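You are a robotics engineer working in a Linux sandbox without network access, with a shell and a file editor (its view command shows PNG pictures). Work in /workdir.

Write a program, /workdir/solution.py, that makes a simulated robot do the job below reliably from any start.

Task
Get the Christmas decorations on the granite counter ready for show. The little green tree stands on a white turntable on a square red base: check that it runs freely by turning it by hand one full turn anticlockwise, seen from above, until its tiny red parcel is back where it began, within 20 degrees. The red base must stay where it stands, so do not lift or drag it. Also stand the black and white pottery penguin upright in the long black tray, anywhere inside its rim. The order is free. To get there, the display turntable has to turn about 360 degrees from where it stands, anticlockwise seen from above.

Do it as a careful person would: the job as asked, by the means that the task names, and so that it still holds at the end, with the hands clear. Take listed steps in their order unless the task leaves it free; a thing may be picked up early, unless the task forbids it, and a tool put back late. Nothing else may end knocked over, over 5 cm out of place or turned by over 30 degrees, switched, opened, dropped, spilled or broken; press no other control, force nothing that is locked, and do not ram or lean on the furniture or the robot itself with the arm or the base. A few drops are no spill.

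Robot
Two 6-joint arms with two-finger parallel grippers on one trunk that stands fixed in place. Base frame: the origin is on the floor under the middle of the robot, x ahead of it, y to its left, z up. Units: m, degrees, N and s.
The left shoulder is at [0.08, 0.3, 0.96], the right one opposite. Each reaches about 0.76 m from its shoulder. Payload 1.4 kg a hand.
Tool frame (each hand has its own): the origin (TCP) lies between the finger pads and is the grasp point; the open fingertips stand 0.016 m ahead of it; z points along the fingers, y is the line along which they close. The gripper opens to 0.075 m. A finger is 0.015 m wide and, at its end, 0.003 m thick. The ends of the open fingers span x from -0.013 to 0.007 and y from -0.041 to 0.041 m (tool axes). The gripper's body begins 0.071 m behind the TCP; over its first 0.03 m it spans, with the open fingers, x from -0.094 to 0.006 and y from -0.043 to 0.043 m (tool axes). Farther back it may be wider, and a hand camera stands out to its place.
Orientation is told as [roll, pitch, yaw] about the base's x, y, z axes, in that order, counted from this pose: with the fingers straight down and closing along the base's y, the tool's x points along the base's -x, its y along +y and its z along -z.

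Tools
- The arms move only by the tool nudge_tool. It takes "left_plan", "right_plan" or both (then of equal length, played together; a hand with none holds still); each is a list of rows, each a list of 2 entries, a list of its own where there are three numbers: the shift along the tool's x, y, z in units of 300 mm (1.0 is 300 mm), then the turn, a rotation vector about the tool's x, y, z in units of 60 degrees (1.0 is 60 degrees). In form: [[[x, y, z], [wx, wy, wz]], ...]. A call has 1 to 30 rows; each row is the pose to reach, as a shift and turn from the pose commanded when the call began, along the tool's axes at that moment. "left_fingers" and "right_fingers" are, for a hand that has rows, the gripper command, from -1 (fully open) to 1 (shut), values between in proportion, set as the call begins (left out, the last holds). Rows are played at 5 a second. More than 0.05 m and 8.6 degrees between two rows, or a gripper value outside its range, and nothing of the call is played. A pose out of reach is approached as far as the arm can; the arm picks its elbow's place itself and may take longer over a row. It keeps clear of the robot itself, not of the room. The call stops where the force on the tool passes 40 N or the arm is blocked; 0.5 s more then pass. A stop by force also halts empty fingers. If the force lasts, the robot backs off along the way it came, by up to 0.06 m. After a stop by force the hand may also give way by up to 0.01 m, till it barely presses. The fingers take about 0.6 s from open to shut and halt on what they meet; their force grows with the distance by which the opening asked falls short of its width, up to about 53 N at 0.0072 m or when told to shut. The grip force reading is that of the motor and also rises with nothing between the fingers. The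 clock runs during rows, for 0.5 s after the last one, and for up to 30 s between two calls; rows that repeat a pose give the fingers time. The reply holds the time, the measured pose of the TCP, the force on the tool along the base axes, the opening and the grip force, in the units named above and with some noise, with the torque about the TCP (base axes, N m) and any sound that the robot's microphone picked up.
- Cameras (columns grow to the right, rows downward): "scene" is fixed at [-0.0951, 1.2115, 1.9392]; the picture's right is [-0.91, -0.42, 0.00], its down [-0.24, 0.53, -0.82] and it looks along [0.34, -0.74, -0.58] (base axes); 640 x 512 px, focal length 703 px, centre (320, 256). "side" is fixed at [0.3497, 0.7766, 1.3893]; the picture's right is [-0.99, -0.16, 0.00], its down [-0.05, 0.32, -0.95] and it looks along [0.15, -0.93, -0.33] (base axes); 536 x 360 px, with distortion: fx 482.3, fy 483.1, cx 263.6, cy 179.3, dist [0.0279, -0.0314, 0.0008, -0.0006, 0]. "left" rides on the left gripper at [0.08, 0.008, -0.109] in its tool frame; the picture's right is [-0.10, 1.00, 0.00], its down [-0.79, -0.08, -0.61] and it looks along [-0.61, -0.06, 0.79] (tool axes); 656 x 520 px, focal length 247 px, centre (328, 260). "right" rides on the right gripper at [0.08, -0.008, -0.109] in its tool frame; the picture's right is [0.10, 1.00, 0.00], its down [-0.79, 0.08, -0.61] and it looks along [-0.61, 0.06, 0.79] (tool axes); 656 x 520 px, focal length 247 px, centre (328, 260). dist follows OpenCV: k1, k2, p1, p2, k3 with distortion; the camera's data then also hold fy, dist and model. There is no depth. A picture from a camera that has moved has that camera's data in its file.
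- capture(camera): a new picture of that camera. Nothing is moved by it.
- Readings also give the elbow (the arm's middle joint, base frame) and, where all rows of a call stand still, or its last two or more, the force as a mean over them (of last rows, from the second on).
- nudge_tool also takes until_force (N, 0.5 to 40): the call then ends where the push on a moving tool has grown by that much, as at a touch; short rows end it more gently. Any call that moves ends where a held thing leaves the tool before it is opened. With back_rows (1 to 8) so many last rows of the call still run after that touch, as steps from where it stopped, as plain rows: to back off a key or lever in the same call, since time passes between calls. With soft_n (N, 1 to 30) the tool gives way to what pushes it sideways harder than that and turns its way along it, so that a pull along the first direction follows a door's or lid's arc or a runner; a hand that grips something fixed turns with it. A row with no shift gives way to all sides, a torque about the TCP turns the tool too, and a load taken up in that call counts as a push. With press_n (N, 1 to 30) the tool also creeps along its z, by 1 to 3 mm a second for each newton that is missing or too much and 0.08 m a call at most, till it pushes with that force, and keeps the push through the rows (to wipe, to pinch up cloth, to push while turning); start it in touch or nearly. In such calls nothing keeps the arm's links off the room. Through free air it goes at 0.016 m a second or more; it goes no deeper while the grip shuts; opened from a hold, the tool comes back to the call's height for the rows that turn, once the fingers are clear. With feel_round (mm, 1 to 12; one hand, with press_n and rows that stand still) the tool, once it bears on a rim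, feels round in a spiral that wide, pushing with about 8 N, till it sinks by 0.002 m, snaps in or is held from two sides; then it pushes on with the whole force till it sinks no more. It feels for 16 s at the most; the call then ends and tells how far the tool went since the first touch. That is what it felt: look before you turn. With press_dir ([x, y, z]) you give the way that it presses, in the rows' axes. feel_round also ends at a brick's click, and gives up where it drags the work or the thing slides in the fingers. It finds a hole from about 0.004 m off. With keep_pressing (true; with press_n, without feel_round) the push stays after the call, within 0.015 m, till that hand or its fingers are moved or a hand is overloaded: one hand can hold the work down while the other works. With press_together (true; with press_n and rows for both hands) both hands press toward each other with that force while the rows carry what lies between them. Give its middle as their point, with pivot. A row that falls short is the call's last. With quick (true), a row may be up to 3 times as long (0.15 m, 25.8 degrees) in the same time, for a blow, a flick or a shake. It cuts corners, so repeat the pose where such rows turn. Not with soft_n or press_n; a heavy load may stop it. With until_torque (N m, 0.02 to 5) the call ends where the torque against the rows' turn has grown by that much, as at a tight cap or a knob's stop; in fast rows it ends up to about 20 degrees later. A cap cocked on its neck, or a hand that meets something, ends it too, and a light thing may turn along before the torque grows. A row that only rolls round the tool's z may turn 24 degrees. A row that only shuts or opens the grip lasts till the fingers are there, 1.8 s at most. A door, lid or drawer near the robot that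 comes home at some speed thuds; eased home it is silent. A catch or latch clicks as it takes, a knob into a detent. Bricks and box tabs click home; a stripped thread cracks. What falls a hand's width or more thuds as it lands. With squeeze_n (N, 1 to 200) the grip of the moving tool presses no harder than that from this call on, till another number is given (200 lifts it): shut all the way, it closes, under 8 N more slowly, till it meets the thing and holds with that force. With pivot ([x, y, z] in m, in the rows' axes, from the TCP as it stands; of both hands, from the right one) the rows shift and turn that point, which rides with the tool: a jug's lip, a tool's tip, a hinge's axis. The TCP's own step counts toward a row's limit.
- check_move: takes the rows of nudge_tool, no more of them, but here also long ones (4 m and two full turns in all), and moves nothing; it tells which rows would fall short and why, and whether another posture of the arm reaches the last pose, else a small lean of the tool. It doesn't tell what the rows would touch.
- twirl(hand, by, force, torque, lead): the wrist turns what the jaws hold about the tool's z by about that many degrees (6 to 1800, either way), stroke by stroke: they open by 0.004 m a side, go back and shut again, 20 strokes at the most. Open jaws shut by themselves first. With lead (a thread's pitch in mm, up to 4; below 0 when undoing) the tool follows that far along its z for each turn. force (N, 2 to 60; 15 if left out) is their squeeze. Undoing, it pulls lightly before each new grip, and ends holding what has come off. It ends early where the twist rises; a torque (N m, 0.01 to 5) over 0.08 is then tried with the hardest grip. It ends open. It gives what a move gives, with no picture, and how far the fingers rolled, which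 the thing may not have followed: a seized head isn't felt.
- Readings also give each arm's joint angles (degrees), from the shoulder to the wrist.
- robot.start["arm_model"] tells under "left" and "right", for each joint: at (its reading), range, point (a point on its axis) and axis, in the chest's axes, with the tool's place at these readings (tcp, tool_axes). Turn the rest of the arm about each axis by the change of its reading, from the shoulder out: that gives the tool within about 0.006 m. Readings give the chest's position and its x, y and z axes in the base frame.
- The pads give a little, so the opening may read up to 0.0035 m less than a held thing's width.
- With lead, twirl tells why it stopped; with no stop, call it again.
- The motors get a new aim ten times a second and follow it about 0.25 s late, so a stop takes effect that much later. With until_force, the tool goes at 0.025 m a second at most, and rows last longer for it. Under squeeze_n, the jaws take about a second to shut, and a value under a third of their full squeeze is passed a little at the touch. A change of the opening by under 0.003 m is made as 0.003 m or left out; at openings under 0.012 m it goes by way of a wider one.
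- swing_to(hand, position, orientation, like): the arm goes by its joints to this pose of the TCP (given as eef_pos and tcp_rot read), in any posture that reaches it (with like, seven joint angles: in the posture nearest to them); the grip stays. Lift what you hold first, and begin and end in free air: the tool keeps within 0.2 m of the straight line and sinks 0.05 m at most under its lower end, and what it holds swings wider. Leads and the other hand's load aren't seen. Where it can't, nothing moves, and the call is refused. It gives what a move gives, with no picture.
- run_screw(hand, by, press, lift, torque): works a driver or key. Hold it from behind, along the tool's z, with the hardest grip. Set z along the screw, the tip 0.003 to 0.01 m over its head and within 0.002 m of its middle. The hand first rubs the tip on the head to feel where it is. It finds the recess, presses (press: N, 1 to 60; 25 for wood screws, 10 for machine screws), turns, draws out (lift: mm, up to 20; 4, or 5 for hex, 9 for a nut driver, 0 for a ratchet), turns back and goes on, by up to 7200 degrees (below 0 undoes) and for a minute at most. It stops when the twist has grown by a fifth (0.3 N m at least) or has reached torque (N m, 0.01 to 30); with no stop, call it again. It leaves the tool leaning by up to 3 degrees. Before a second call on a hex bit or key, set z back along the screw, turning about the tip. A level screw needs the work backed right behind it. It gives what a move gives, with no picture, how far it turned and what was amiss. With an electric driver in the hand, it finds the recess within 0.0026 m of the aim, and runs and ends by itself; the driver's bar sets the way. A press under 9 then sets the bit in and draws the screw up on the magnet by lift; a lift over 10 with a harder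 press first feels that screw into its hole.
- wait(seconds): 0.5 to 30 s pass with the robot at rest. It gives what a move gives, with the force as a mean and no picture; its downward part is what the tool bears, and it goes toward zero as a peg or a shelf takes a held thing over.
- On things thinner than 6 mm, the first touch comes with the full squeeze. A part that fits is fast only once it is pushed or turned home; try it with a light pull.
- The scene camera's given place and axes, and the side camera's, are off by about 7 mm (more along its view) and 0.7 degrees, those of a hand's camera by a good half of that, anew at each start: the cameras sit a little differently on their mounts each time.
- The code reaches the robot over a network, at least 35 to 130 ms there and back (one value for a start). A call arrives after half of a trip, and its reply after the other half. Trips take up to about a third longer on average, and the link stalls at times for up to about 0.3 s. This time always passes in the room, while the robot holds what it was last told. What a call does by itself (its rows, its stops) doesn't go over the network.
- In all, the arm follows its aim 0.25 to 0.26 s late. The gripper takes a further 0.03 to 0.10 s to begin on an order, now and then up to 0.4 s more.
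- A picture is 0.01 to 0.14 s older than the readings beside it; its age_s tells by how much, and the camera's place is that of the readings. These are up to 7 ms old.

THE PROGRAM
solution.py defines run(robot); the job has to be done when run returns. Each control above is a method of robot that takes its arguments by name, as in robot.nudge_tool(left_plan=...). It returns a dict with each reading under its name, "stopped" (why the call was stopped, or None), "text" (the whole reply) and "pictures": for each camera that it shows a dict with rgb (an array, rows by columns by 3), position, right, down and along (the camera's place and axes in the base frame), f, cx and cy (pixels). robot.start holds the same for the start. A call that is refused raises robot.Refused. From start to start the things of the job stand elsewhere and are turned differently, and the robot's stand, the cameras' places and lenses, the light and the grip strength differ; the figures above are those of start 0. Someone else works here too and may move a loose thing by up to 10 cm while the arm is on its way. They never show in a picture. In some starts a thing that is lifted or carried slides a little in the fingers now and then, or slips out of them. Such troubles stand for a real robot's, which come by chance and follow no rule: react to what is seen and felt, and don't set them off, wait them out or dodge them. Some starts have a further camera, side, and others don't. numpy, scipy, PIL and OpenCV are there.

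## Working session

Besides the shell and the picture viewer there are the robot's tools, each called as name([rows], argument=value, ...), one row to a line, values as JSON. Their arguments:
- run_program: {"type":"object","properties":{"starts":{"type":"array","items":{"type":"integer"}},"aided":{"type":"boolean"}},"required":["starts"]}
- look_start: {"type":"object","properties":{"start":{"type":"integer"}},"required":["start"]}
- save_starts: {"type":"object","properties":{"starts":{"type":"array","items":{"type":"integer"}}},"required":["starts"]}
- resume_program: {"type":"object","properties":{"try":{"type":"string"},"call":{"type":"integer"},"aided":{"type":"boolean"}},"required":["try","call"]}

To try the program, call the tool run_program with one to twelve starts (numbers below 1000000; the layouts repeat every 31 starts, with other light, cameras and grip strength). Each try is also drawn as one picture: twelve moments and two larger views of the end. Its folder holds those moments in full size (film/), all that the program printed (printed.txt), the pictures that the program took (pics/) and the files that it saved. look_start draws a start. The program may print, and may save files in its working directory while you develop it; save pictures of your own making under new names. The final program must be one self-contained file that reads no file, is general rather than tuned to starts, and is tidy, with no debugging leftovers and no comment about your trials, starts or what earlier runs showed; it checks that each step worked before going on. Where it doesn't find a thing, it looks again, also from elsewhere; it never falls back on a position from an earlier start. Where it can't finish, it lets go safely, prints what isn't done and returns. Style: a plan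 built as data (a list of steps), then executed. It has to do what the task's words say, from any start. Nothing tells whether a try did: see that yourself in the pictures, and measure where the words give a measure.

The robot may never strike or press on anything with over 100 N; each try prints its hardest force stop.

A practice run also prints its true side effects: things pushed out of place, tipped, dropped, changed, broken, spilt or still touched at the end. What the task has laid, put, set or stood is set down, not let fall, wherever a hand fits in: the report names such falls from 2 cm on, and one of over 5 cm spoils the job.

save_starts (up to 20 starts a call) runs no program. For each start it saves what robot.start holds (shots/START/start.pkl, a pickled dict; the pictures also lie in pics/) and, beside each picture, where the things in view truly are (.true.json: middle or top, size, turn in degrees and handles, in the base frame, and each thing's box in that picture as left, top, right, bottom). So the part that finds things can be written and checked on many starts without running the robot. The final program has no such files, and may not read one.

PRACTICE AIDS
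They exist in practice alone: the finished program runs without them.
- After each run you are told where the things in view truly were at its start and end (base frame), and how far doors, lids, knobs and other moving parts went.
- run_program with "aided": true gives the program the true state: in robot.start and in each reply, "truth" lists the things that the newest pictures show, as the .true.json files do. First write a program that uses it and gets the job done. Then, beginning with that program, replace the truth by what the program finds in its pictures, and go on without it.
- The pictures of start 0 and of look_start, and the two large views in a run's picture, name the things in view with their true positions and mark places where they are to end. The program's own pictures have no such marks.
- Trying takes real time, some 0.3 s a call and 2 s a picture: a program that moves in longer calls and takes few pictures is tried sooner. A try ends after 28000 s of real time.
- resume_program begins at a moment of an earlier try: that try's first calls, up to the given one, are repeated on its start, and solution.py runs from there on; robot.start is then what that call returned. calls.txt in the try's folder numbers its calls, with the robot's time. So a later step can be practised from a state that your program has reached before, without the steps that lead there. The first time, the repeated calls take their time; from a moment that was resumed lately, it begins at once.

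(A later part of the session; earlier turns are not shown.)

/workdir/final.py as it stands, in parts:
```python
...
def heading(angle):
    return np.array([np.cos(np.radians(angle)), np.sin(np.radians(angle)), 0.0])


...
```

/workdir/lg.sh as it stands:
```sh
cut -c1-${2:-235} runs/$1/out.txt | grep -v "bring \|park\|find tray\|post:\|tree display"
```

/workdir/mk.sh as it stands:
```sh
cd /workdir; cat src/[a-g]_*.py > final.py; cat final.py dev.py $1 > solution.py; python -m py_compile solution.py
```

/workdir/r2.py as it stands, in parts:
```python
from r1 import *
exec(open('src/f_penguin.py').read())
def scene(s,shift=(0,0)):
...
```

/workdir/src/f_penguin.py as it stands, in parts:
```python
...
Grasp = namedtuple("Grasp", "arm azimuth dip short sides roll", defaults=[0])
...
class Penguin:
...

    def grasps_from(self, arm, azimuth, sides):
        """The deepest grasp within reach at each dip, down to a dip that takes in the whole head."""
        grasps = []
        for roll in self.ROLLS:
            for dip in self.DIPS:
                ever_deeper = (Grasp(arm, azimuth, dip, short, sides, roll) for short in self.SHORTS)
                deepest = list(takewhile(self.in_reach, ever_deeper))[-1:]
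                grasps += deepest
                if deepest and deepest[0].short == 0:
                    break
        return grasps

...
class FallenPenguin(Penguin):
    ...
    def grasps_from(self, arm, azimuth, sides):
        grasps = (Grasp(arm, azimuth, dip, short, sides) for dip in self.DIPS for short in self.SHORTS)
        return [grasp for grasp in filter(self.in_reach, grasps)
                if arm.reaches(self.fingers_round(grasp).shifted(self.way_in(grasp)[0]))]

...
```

```bash
cd /workdir; sh lg.sh 116_start4 210 | grep -A70 TOPPLED | grep -v "track\|approach"
```

```text
TOPPLED {'name': 'pottery penguin', 'centre': [0.514, 0.131, 0.976], 'size': [0.082, 0.067, 0.121], 'yaw': 93.0, 'tilt': 81, 'foot_top_z': [0.915, 1.038]}
    lying NONE | true [0.514, 0.131, 0.976] 81
    lying NONE | true [0.514, 0.131, 0.976] 81
    lying c [0.523  0.1286 0.9709] axis 172 tilt 82 q 0.77 | true [0.514, 0.131, 0.976] 81
    GRASP left az -18 dip 65 roll 0 short 0.004 gaps [ 10.  21. 181.  30. 121.  94. 136.  57.] sides (0.0375, 0.0375) penguin [0.5819 0.1205 0.9626] yaw 165 place [0.5582 0.0797 0.9327] post [ 0.071 -0.166 -0.0
    lying c [0.5248 0.1295 0.9785] axis 173 tilt 82 q 0.63 | true [0.514, 0.131, 0.976] 81
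    GRASP left az -30 dip 65 roll 0 short 0 gaps [ 18.  11. 196.  25. 123.  93. 148.  57.] sides (0.0375, 0.0375) penguin [0.5838 0.1222 0.9705] yaw 166 place [0.5685 0.0578 0.9346] post [ 0.082 -0.182 -0.04 ]
#52 t=226.2 reach_head l at [0.4752 0.13   0.9771] dip 65 az -30 lag [-0.  -0.2  6.7] [-0.4 -0.7 -0.3] F [0.9, 0.5, 1.7] w 0.0749 g 0.1 el 74.5 
#54 t=232.4 grip l at [0.4751 0.1295 0.9747] dip 65 az -30 lag [-0.1 -0.7  4.3] [-0.4 -0.5 -0.1] F [0.7, -0.3, 1.1] w 0.0449 g 15.4 el 74.6 
    follow penguin: [0.5772 0.1149 0.9668] tilt 81 q 0.37 l 0.13 yaw 161 head in tool [-6.8  1.3 -6.4] | true [0.514, 0.131, 0.976] 93.0 81
#56 t=237.5 lift l at [0.5659 0.0511 1.0636] dip 37 az -16 lag [ -7.6   5.3 -17.9] [ 1.3  3.8 -0.2] F [-3.1, 1.9, -2.9] w 0.0413 g 10.2 el 60.2 
#57 t=239.3 lift l at [0.5659 0.051  1.0636] dip 37 az -16 lag [ -7.6   5.2 -17.9] [ 1.3  3.8 -0.2] F [-3.3, 1.7, -3.6] w 0.0413 g 10.5 el 60.2 
#58 t=244.4 lift l at [0.5653 0.0527 1.0604] dip 20 az -16 lag [ -3.    2.9 -33.1] [ 2.4  5.4 -0.2] F [4.9, -2.4, -0.6] w 0.0413 g 10.6 el 90.3 
#59 t=249.3 lift l at [0.5661 0.0532 1.0707] dip -1 az -16 lag [  0.3   1.6 -22.4] [ 2.   4.  -0.2] F [1.4, 0.1, 1.5] w 0.0413 g 10.9 el 111.0 
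    HANG dip 33 q 0.30 tilt 34 head [  1.   3. -16.] | true [0.598, 0.048, 1.092] 110
#61 t=255.4 lift l at [0.5633 0.0524 1.0624] dip 19 az -16 lag [ -7.1   2.4 -24.3] [ 2.2  3.5 -0.3] F [-4.6, 2.6, -3.0] w 0.0413 g 10.7 el 93.0 
#62 t=260.4 lift l at [0.5639 0.0513 1.0598] dip 38 az -16 lag [ -7.1   3.  -17.9] [ 1.8  3.  -0.3] F [-4.6, 2.8, -4.0] w 0.0413 g 11.3 el 60.6 
#63 t=262.1 lift l at [0.5638 0.0512 1.0598] dip 38 az -16 lag [ -7.2   2.9 -17.9] [ 1.7  3.  -0.2] F [-4.5, 2.0, -4.0] w 0.0413 g 5.3 el 60.6 
#64 t=267.2 lift l at [0.5635 0.0523 1.0576] dip 21 az -16 lag [ -3.7   2.5 -33.6] [ 2.6  5.4 -0.2] F [3.7, -2.6, -1.4] w 0.0413 g 6.3 el 91.0 
#65 t=272.2 lift l at [0.565  0.0533 1.0683] dip -0 az -15 lag [ -0.8   1.7 -24.8] [2.1 4.6 0. ] F [0.6, -0.7, 0.0] w 0.0413 g 5.7 el 111.1 
    HANG dip 38 q 0.28 tilt 38 head [ -4.   2. -11.] | true [0.598, 0.048, 1.088] 106
>>> Lift: the penguin doesn't swing upright.
#67 t=278.8 withdraw/put_back l at [0.5215 0.0884 1.0013] dip 33 az -16 lag [ -8.5   2.9 -27.3] [ 1.9  4.1 -0. ] F [-1.2, -0.6, -3.4] w 0.0413 g 5.7 el 101.1 
#68 t=284.6 withdraw/put_back l at [0.4759 0.128  0.9808] dip 65 az -32 lag [-0.8 -4.1  0.9] [-0.6 -0.4 -0.6] F [-5.6, 0.7, -3.0] w 0.0413 g 5.3 el 73.1 
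#69 t=287.4 withdraw/let_go l at [0.4756 0.1267 0.9809] dip 65 az -33 lag [-1.1 -5.4  1. ] [-0.7 -0.4 -0.7] F [-0.4, 1.1, -0.7] w 0.0749 g 0.1 el 73.1 
#70 t=291.4 withdraw/let_go l at [0.4259 0.1565 1.0375] dip 64 az -32 lag [ 3.6 -0.9 -2.5] [0.2 0.  0.4] F [4.0, -1.8, 2.4] w 0.0749 g 0.0 el 77.1 
    lying NONE | true [0.523, 0.127, 0.974] 85
    lying c [0.5274 0.1475 1.0144] axis 171 tilt 83 q 0.69 | true [0.523, 0.127, 0.974] 85
    GRASP left az -12 dip 58 roll 0 short 0 gaps [ -8.  31. 171.  32. 108. 105. 117.  57.] sides (0.0375, 0.0375) penguin [0.5862 0.138  1.0073] yaw 163 place [0.5411 0.1119 0.9891] post [ 0.047 -0.141 -0.043]
    lying c [0.5391 0.1266 0.9709] axis 172 tilt 86 q 0.66 | true [0.523, 0.127, 0.974] 85
    GRASP left az -6 dip 65 roll 0 short 0.009 gaps [  6.  25. 166.  31. 115.  94. 131.  58.] sides (0.0375, 0.0375) penguin [0.5983 0.1179 0.9669] yaw 168 place [0.5585 0.0837 0.9421] post [ 0.05  -0.167 -0.03
#87 t=405.6 reach_head l at [0.4815 0.1291 0.9812] dip 65 az -6 lag [-0.6 -2.8  6.6] [-0.2 -0.7  0.3] F [-0.7, -0.5, 1.6] w 0.0746 g 0.1 el 69.1 
#89 t=411.7 grip l at [0.4815 0.1302 0.9788] dip 66 az -6 lag [-0.6 -1.7  4.2] [-0.4 -0.4 -0. ] F [-3.2, 1.5, -0.2] w 0.0416 g 10.5 el 69.4 
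    follow penguin: NONE | true [0.523, 0.126, 0.975] 86.0 84
#91 t=416.6 lift l at [0.5415 0.0801 1.0889] dip 37 az -15 lag [ -4.9   2.2 -31.1] [2.1 5.3 0. ] F [0.9, -0.6, -3.3] w 0.0416 g 10.1 el 65.9 
#92 t=418.4 lift l at [0.5415 0.08   1.0891] dip 37 az -15 lag [ -4.9   2.1 -30.9] [2.1 5.3 0. ] F [0.5, 0.9, -2.2] w 0.0416 g 10.4 el 65.8 
#93 t=423.4 lift l at [0.5398 0.0815 1.0816] dip 20 az -15 lag [ -2.4   1.5 -31.5] [ 2.3  5.4 -0.2] F [4.6, -2.2, -0.9] w 0.0416 g 10.8 el 96.8 
#94 t=428.4 lift l at [0.5393 0.084  1.083 ] dip -0 az -14 lag [  0.8   1.6 -24.3] [ 2.1  4.5 -0. ] F [1.2, -0.1, 0.8] w 0.0416 g 10.8 el 118.3 
    HANG dip -44 q 0.23 tilt 44 head [ 9. 10.  6.] | true [0.574, 0.078, 1.103] 120
#96 t=434.2 lift l at [0.5391 0.0826 1.0804] dip 18 az -15 lag [ -6.3   2.  -24.1] [ 2.   3.5 -0.3] F [-4.8, 1.8, -4.2] w 0.0416 g 9.9 el 99.2 
#97 t=439.2 lift l at [0.5417 0.0798 1.0859] dip 37 az -15 lag [ -6.    1.9 -15. ] [ 1.2  2.4 -0.1] F [-4.5, 2.0, -5.6] w 0.0416 g 10.8 el 67.1 
#98 t=441.0 lift l at [0.5429 0.0793 1.0861] dip 37 az -15 lag [ -4.8   1.4 -14.8] [ 1.3  2.3 -0.1] F [-4.9, 2.6, -5.0] w 0.0419 g 6.2 el 66.4 
#99 t=446.0 lift l at [0.5417 0.0825 1.0825] dip 19 az -15 lag [ -1.4   2.7 -29.1] [ 2.2  4.8 -0.3] F [4.2, -1.3, -0.5] w 0.0419 g 6.9 el 97.0 
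#100 t=451.0 lift l at [0.5392 0.0841 1.0838] dip -1 az -14 lag [  0.7   1.7 -23.5] [ 1.9  4.3 -0. ] F [0.8, -0.6, -0.8] w 0.0419 g 6.4 el 118.4 
    HANG dip 10 q 0.68 tilt 10 head [0. 1. 4.] | true [0.553, 0.082, 1.042] 8
#102 t=454.7 carry/bring_foot l at [0.5447 0.0821 1.0833] dip 10 az -15 lag [ -5.1   2.6 -22. ] [ 2.1  3.4 -0.1] F [-4.3, 2.2, -3.6] w 0.0419 g 6.3 el 107.7 
    follow penguin: [0.5468 0.0817 0.9817] tilt 1 q 0.73 l 0.58 yaw 118 head in tool [0.2 0.8 3.7] | true [0.55, 0.08, 1.04] 114.0 3
#104 t=458.7 set_down l at [0.546  0.0818 1.0456] dip 10 az -14 lag [ -3.9   0.8 -18.1] [ 1.8  3.6 -0.4] F [-2.9, 1.4, -0.7] w 0.0419 g 6.2 el 113.1 
#105 t=460.5 set_down/lower l at [0.5459 0.0822 1.043 ] dip 9 az -15 lag [ -4.    1.2 -15.7] [ 1.5  3.1 -0.4] F [0.3, -0.1, 0.2] w 0.0419 g 6.4 el 114.2 
#106 t=462.3 set_down/lower l at [0.5466 0.0813 1.0425] dip 9 az -15 lag [ -3.3   0.3 -11.2] [ 1.2  2.5 -0.5] F [0.2, 0.5, 1.0] w 0.0419 g 6.5 el 114.6 
#107 t=464.1 set_down/lower l at [0.5477 0.0812 1.0425] dip 8 az -14 lag [-2.2  0.2 -6.2] [ 0.8  1.8 -0.3] F [-0.3, 1.1, 0.9] w 0.0419 g 5.8 el 115.1 
#108 t=465.8 set_down/lower l at [0.5478 0.0812 1.0422] dip 8 az -15 lag [ 0.1  0.  -0.3] [-0.  -0.2 -0.1] F [-2.0, 1.0, -0.3] w 0.0419 g 6.4 el 115.3 
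    follow penguin: [0.5482 0.0814 0.9404] tilt 4 q 0.63 l 0.20 yaw 121 head in tool [0.2 0.1 6.8] | true [0.554, 0.08, 1.0] 114.0 2
#110 t=468.2 let_go l at [0.5479 0.0813 1.0422] dip 8 az -15 lag [ 0.2  0.1 -0.3] [-0.  -0.2 -0.1] F [-2.1, 0.2, 0.1] w 0.0749 g 0.1 el 115.3 
#111 t=472.2 let_go l at [0.4893 0.0983 1.097 ] dip 8 az -14 lag [ 3.8  0.1 -0.4] [-0.  -0.3  0. ] F [3.4, -1.5, 0.8] w 0.0749 g 0.0 el 119.5 
    find penguin: [0.5554 0.0797 0.9325] tilt 2 q 0.81 l 0.70 yaw 176 head in tool [ -37.3 -147.4  219.9] | true [0.553, 0.079, 0.998] 114.0 0
>>> The penguin stands in the tray, 2 mm from its middle line.
```

View /workdir/runs/116_start4/film.png

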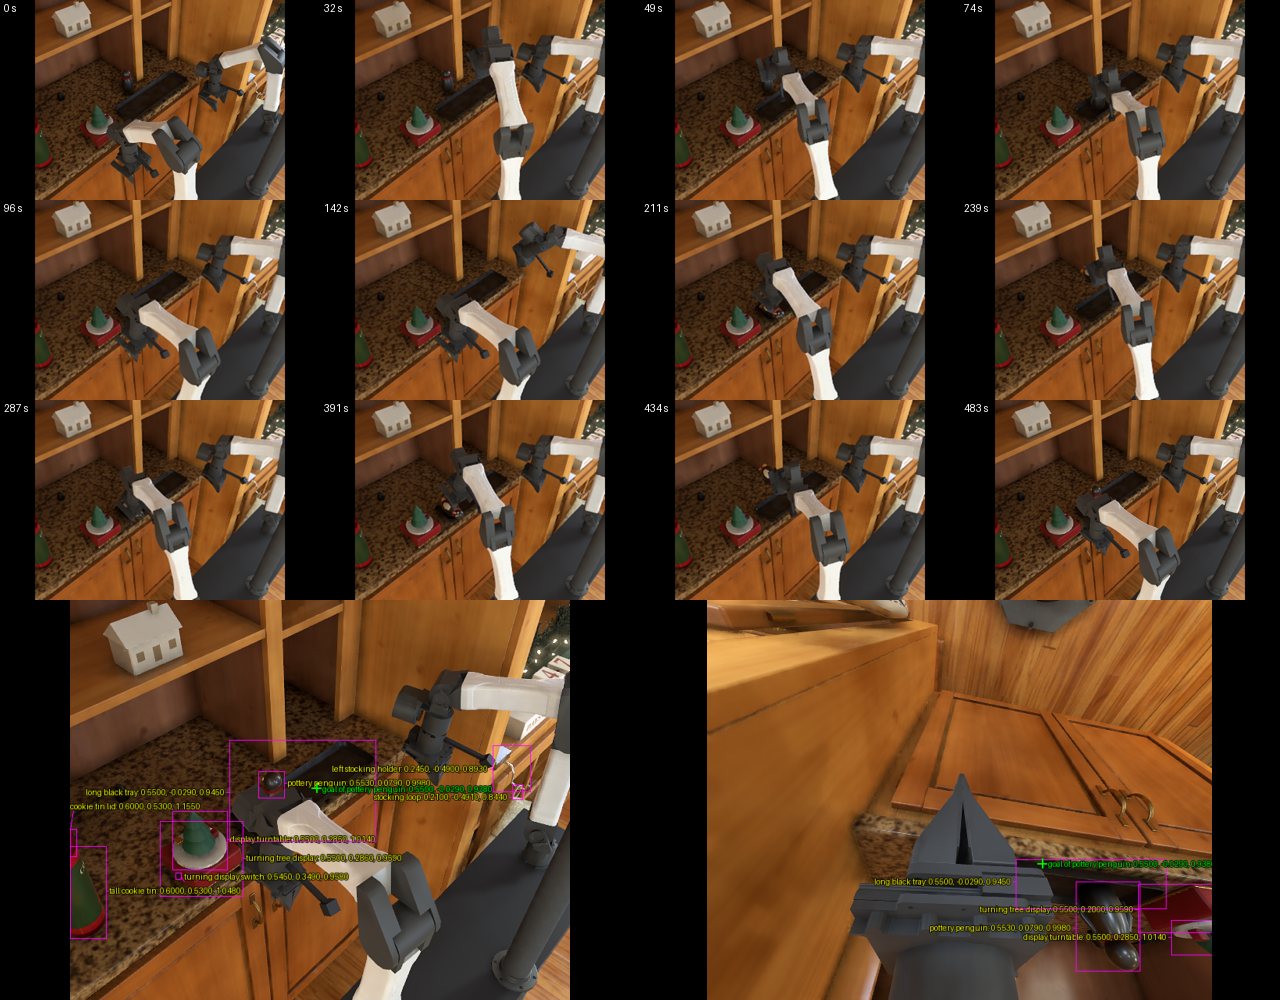

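```bash
cd /workdir; python - <<'E'
s=open('src/f_penguin.py').read()
old="""    def grasps_from(self, arm, azimuth, sides):
        grasps = (Grasp(arm, azimuth, dip, short, sides) for dip in self.DIPS for short in self.SHORTS)
"""
new="""    def grasps_from(self, arm, azimuth, sides):
        \"\"\"If the body has to swing past the fingertips, only the shallowest grasp keeps them off the scarf.\"\"\"
        shorts = self.SHORTS if self.axis @ heading(azimuth) > 0 else self.SHORTS[:1]
        grasps = (Grasp(arm, azimuth, dip, short, sides) for dip in self.DIPS for short in shorts)
"""
assert old in s
open('src/f_penguin.py','w').write(s.replace(old,new))
E
grep -A5 TOPPLED runs/116_start4/out.txt | cut -c1-120; sed -n 28,38p runs/116_start4/calls.txt
```

```text
TOPPLED {'name': 'pottery penguin', 'centre': [0.514, 0.131, 0.976], 'size': [0.082, 0.067, 0.121], 'yaw': 93.0, 'tilt':
#32 t=95.7 park_all/park l at [0.3118 0.2692 1.002 ] dip 79 az 0 lag [ 1.8 -0.8  2. ] [ 0.1 -0.7 -0.3] F [-0.1, -0.7, 1.
#33 t=97.5 survey/look_over/views/bring r at [ 0.3104 -0.2107  1.0013] dip 80 az -0 lag [ 0.4 -0.7  1.3] [-0.1 -0.4  0.1
#34 t=100.5 survey/look_over/views/bring r at [ 0.3785 -0.1718  1.1446] dip 42 az 12 lag [-1.5 -1.8 -5.4] [-0.1  1.3 -0.
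    find tray: [ 0.5894 -0.0106  0.9567] tilt 6 q 0.90 l 0.45 | true [0.55, -0.029, 0.945] -90.0 0
    lying NONE | true [0.514, 0.131, 0.976] 81
28 86.3 s nudge_tool
29 88.3 s nudge_tool
30 90.8 s nudge_tool
31 90.8 s capture
32 95.7 s nudge_tool
33 97.5 s nudge_tool
34 100.5 s nudge_tool
35 100.6 s capture
36 121.0 s nudge_tool
37 121.1 s capture
38 142.4 s nudge_tool
```

```bash
cd /workdir; echo "116_start4 95.7" >> resume_from.txt; sh mk.sh x20.py
```

```text
(no output)
```

resume_program(try="116_start4", call=32, aided=true)

```text
start 4: the program ran to its end; ended at 268 s after 42 calls; force stops 0; side effects: none; picture: runs/117_start4/film.png
truly, at the start (base frame, m): display turntable middle [0.55, 0.285, 1.014], turned to 0.0 degrees (shut 0.0, open 360.0); pottery penguin middle [0.675, 0.027, 0.994], turned 74.0 degrees; black tray top [0.55, -0.029, 0.938], turned -90.0 degrees; left stocking holder middle [0.245, -0.49, 0.893], turned -90.0 degrees; turning tree display middle [0.55, 0.286, 0.959], turned -90.0 degrees; turning display switch middle [0.545, 0.349, 0.958], slid to 0.0 (shut 0.0, open 0.01); stocking loop middle [0.21, -0.491, 0.844], turned -91.0 degrees; long black tray middle [0.55, -0.029, 0.945], turned -90.0 degrees; left christmas stocking middle [0.212, -0.488, 0.558], its own corners [[0.249, -0.392, 0.457], [0.196, -0.53, 0.342], [0.167, -0.602, 0.735], [0.212, -0.488, 0.821]], 20% lying open; tall cookie tin middle [0.6, 0.53, 1.048], turned -90.0 degrees; near cupboard left door middle [0.493, 0.448, 0.509], turned to 0.0 degrees (shut 0.0, open 88.0)
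truly, at the end (base frame, m): display turntable middle [0.55, 0.285, 1.014], turned to 0.0 degrees (shut 0.0, open 360.0); pottery penguin middle [0.56, 0.051, 0.998], turned 110.0 degrees; black tray top [0.55, -0.029, 0.938], turned -90.0 degrees; turning tree display middle [0.55, 0.286, 0.959], turned -90.0 degrees; turning display switch middle [0.545, 0.349, 0.958], slid to 0.0 (shut 0.0, open 0.01); left stocking holder middle [0.245, -0.49, 0.893], turned -90.0 degrees; long black tray middle [0.55, -0.029, 0.945], turned -90.0 degrees; stocking loop middle [0.21, -0.491, 0.844], turned -91.0 degrees; tall cookie tin middle [0.6, 0.53, 1.048], turned -90.0 degrees; cookie tin lid middle [0.6, 0.53, 1.155], turned -90.0 degrees
truly, parts that move: display turntable turns from 0 (shut) to 360 (open) degrees: 0 at the start, 0 to 0 on the way, 0 at the end; turning display switch slides from 0 (shut) to 10 (open) mm: 0 at the start, 0 to 0 on the way, 0 at the end; near cupboard left door turns from 0 (shut) to 88 (open) degrees: 0 at the start, 0 to 0 on the way, 0 at the end
The penguin stands in the tray, 4 mm from its middle line.
```

```bash
cd /workdir; d=$(ls runs | tail -1); echo $d; sh lg.sh $d 200 | grep "GRASP\|track\|grip\|HANG\|>>>\|TRUTH\|lying"
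```

```text
117_start4
    lying NONE | true [0.514, 0.131, 0.976] 81
    lying NONE | true [0.514, 0.131, 0.976] 81
    lying c [0.522  0.1294 0.9711] axis 172 tilt 82 q 0.77 | true [0.514, 0.131, 0.976] 81
    GRASP left az -24 dip 65 roll 0 short 0.009 gaps [ 14.  18. 187.  35. 121.  93. 136.  57.] sides (0.0375, 0.0375) penguin [0.5808 0.1211 0.9626] yaw 164 place [0.5576 0.0803 0.9328] post [ 0.071 -
    lying c [0.5242 0.1292 0.9789] axis 173 tilt 83 q 0.62 | true [0.514, 0.131, 0.976] 81
    GRASP left az -30 dip 65 roll 0 short 0.009 gaps [ 26.  13. 201.  33. 124.  93. 148.  57.] sides (0.0375, 0.0375) penguin [0.5832 0.1215 0.9711] yaw 166 place [0.5678 0.0581 0.9347] post [ 0.083 -
    track c [0.522  0.1277 0.9729] moved [-2. -1. -6.] axis 172 tilt 82 q 0.66 head in tool [  2.2   0.5 104.3] | true [0.514, 0.131, 0.976] 81
    track c [0.5197 0.1253 0.975 ] moved [-2. -2.  2.] axis 171 tilt 82 q 0.67 head in tool [-1.4 -4.2 71.9] | true [0.514, 0.131, 0.976] 81
    track c [0.5193 0.125  0.9749] moved [-0. -0.  0.] axis 172 tilt 82 q 0.64 head in tool [-2.9 -1.1 47.1] | true [0.514, 0.131, 0.976] 81
    track c [0.5177 0.1249 0.9767] moved [-2.  0.  1.] axis 172 tilt 83 q 0.44 head in tool [-4.7 -0.6  4.7] | true [0.514, 0.131, 0.976] 81
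    track c [0.5174 0.1254 0.9762] moved [-0.  0. -0.] axis 172 tilt 82 q 0.50 head in tool [-1.8 -1.3  7.8] | true [0.514, 0.131, 0.976] 81
#24 t=220.6 grip l at [0.4736 0.1333 0.9851] dip 66 az -30 lag [1.4 1.  3.3] [-0.1 -0.4  0. ] F [-1.0, 0.3, 1.1] w 0.0413 g 12.8 el 72.5 
    HANG dip 16 q 0.73 tilt 17 head [1. 1. 3.] | true [0.568, 0.058, 1.031] 16
>>> The penguin stands in the tray, 4 mm from its middle line.
TRUTH {'name': 'pottery penguin', 'centre': [0.56, 0.051, 0.998], 'size': [0.082, 0.067, 0.121], 'yaw': 110.0, 'tilt': 0, 'foot_top_z': [0.938, 1.059]}
```

```bash
cd /workdir; cp -r src src_v18; sh mk.sh; cp final.py solution.py; python -m py_compile solution.py; python -m pyflakes solution.py 2>/dev/null; grep -n "open(\|dbg\|truth\|pickle" solution.py; wc -l solution.py; md5sum solution.py
```

```text
1287 solution.py
cb8d90d12750b8377cc5c8148696a7ee  solution.py
```

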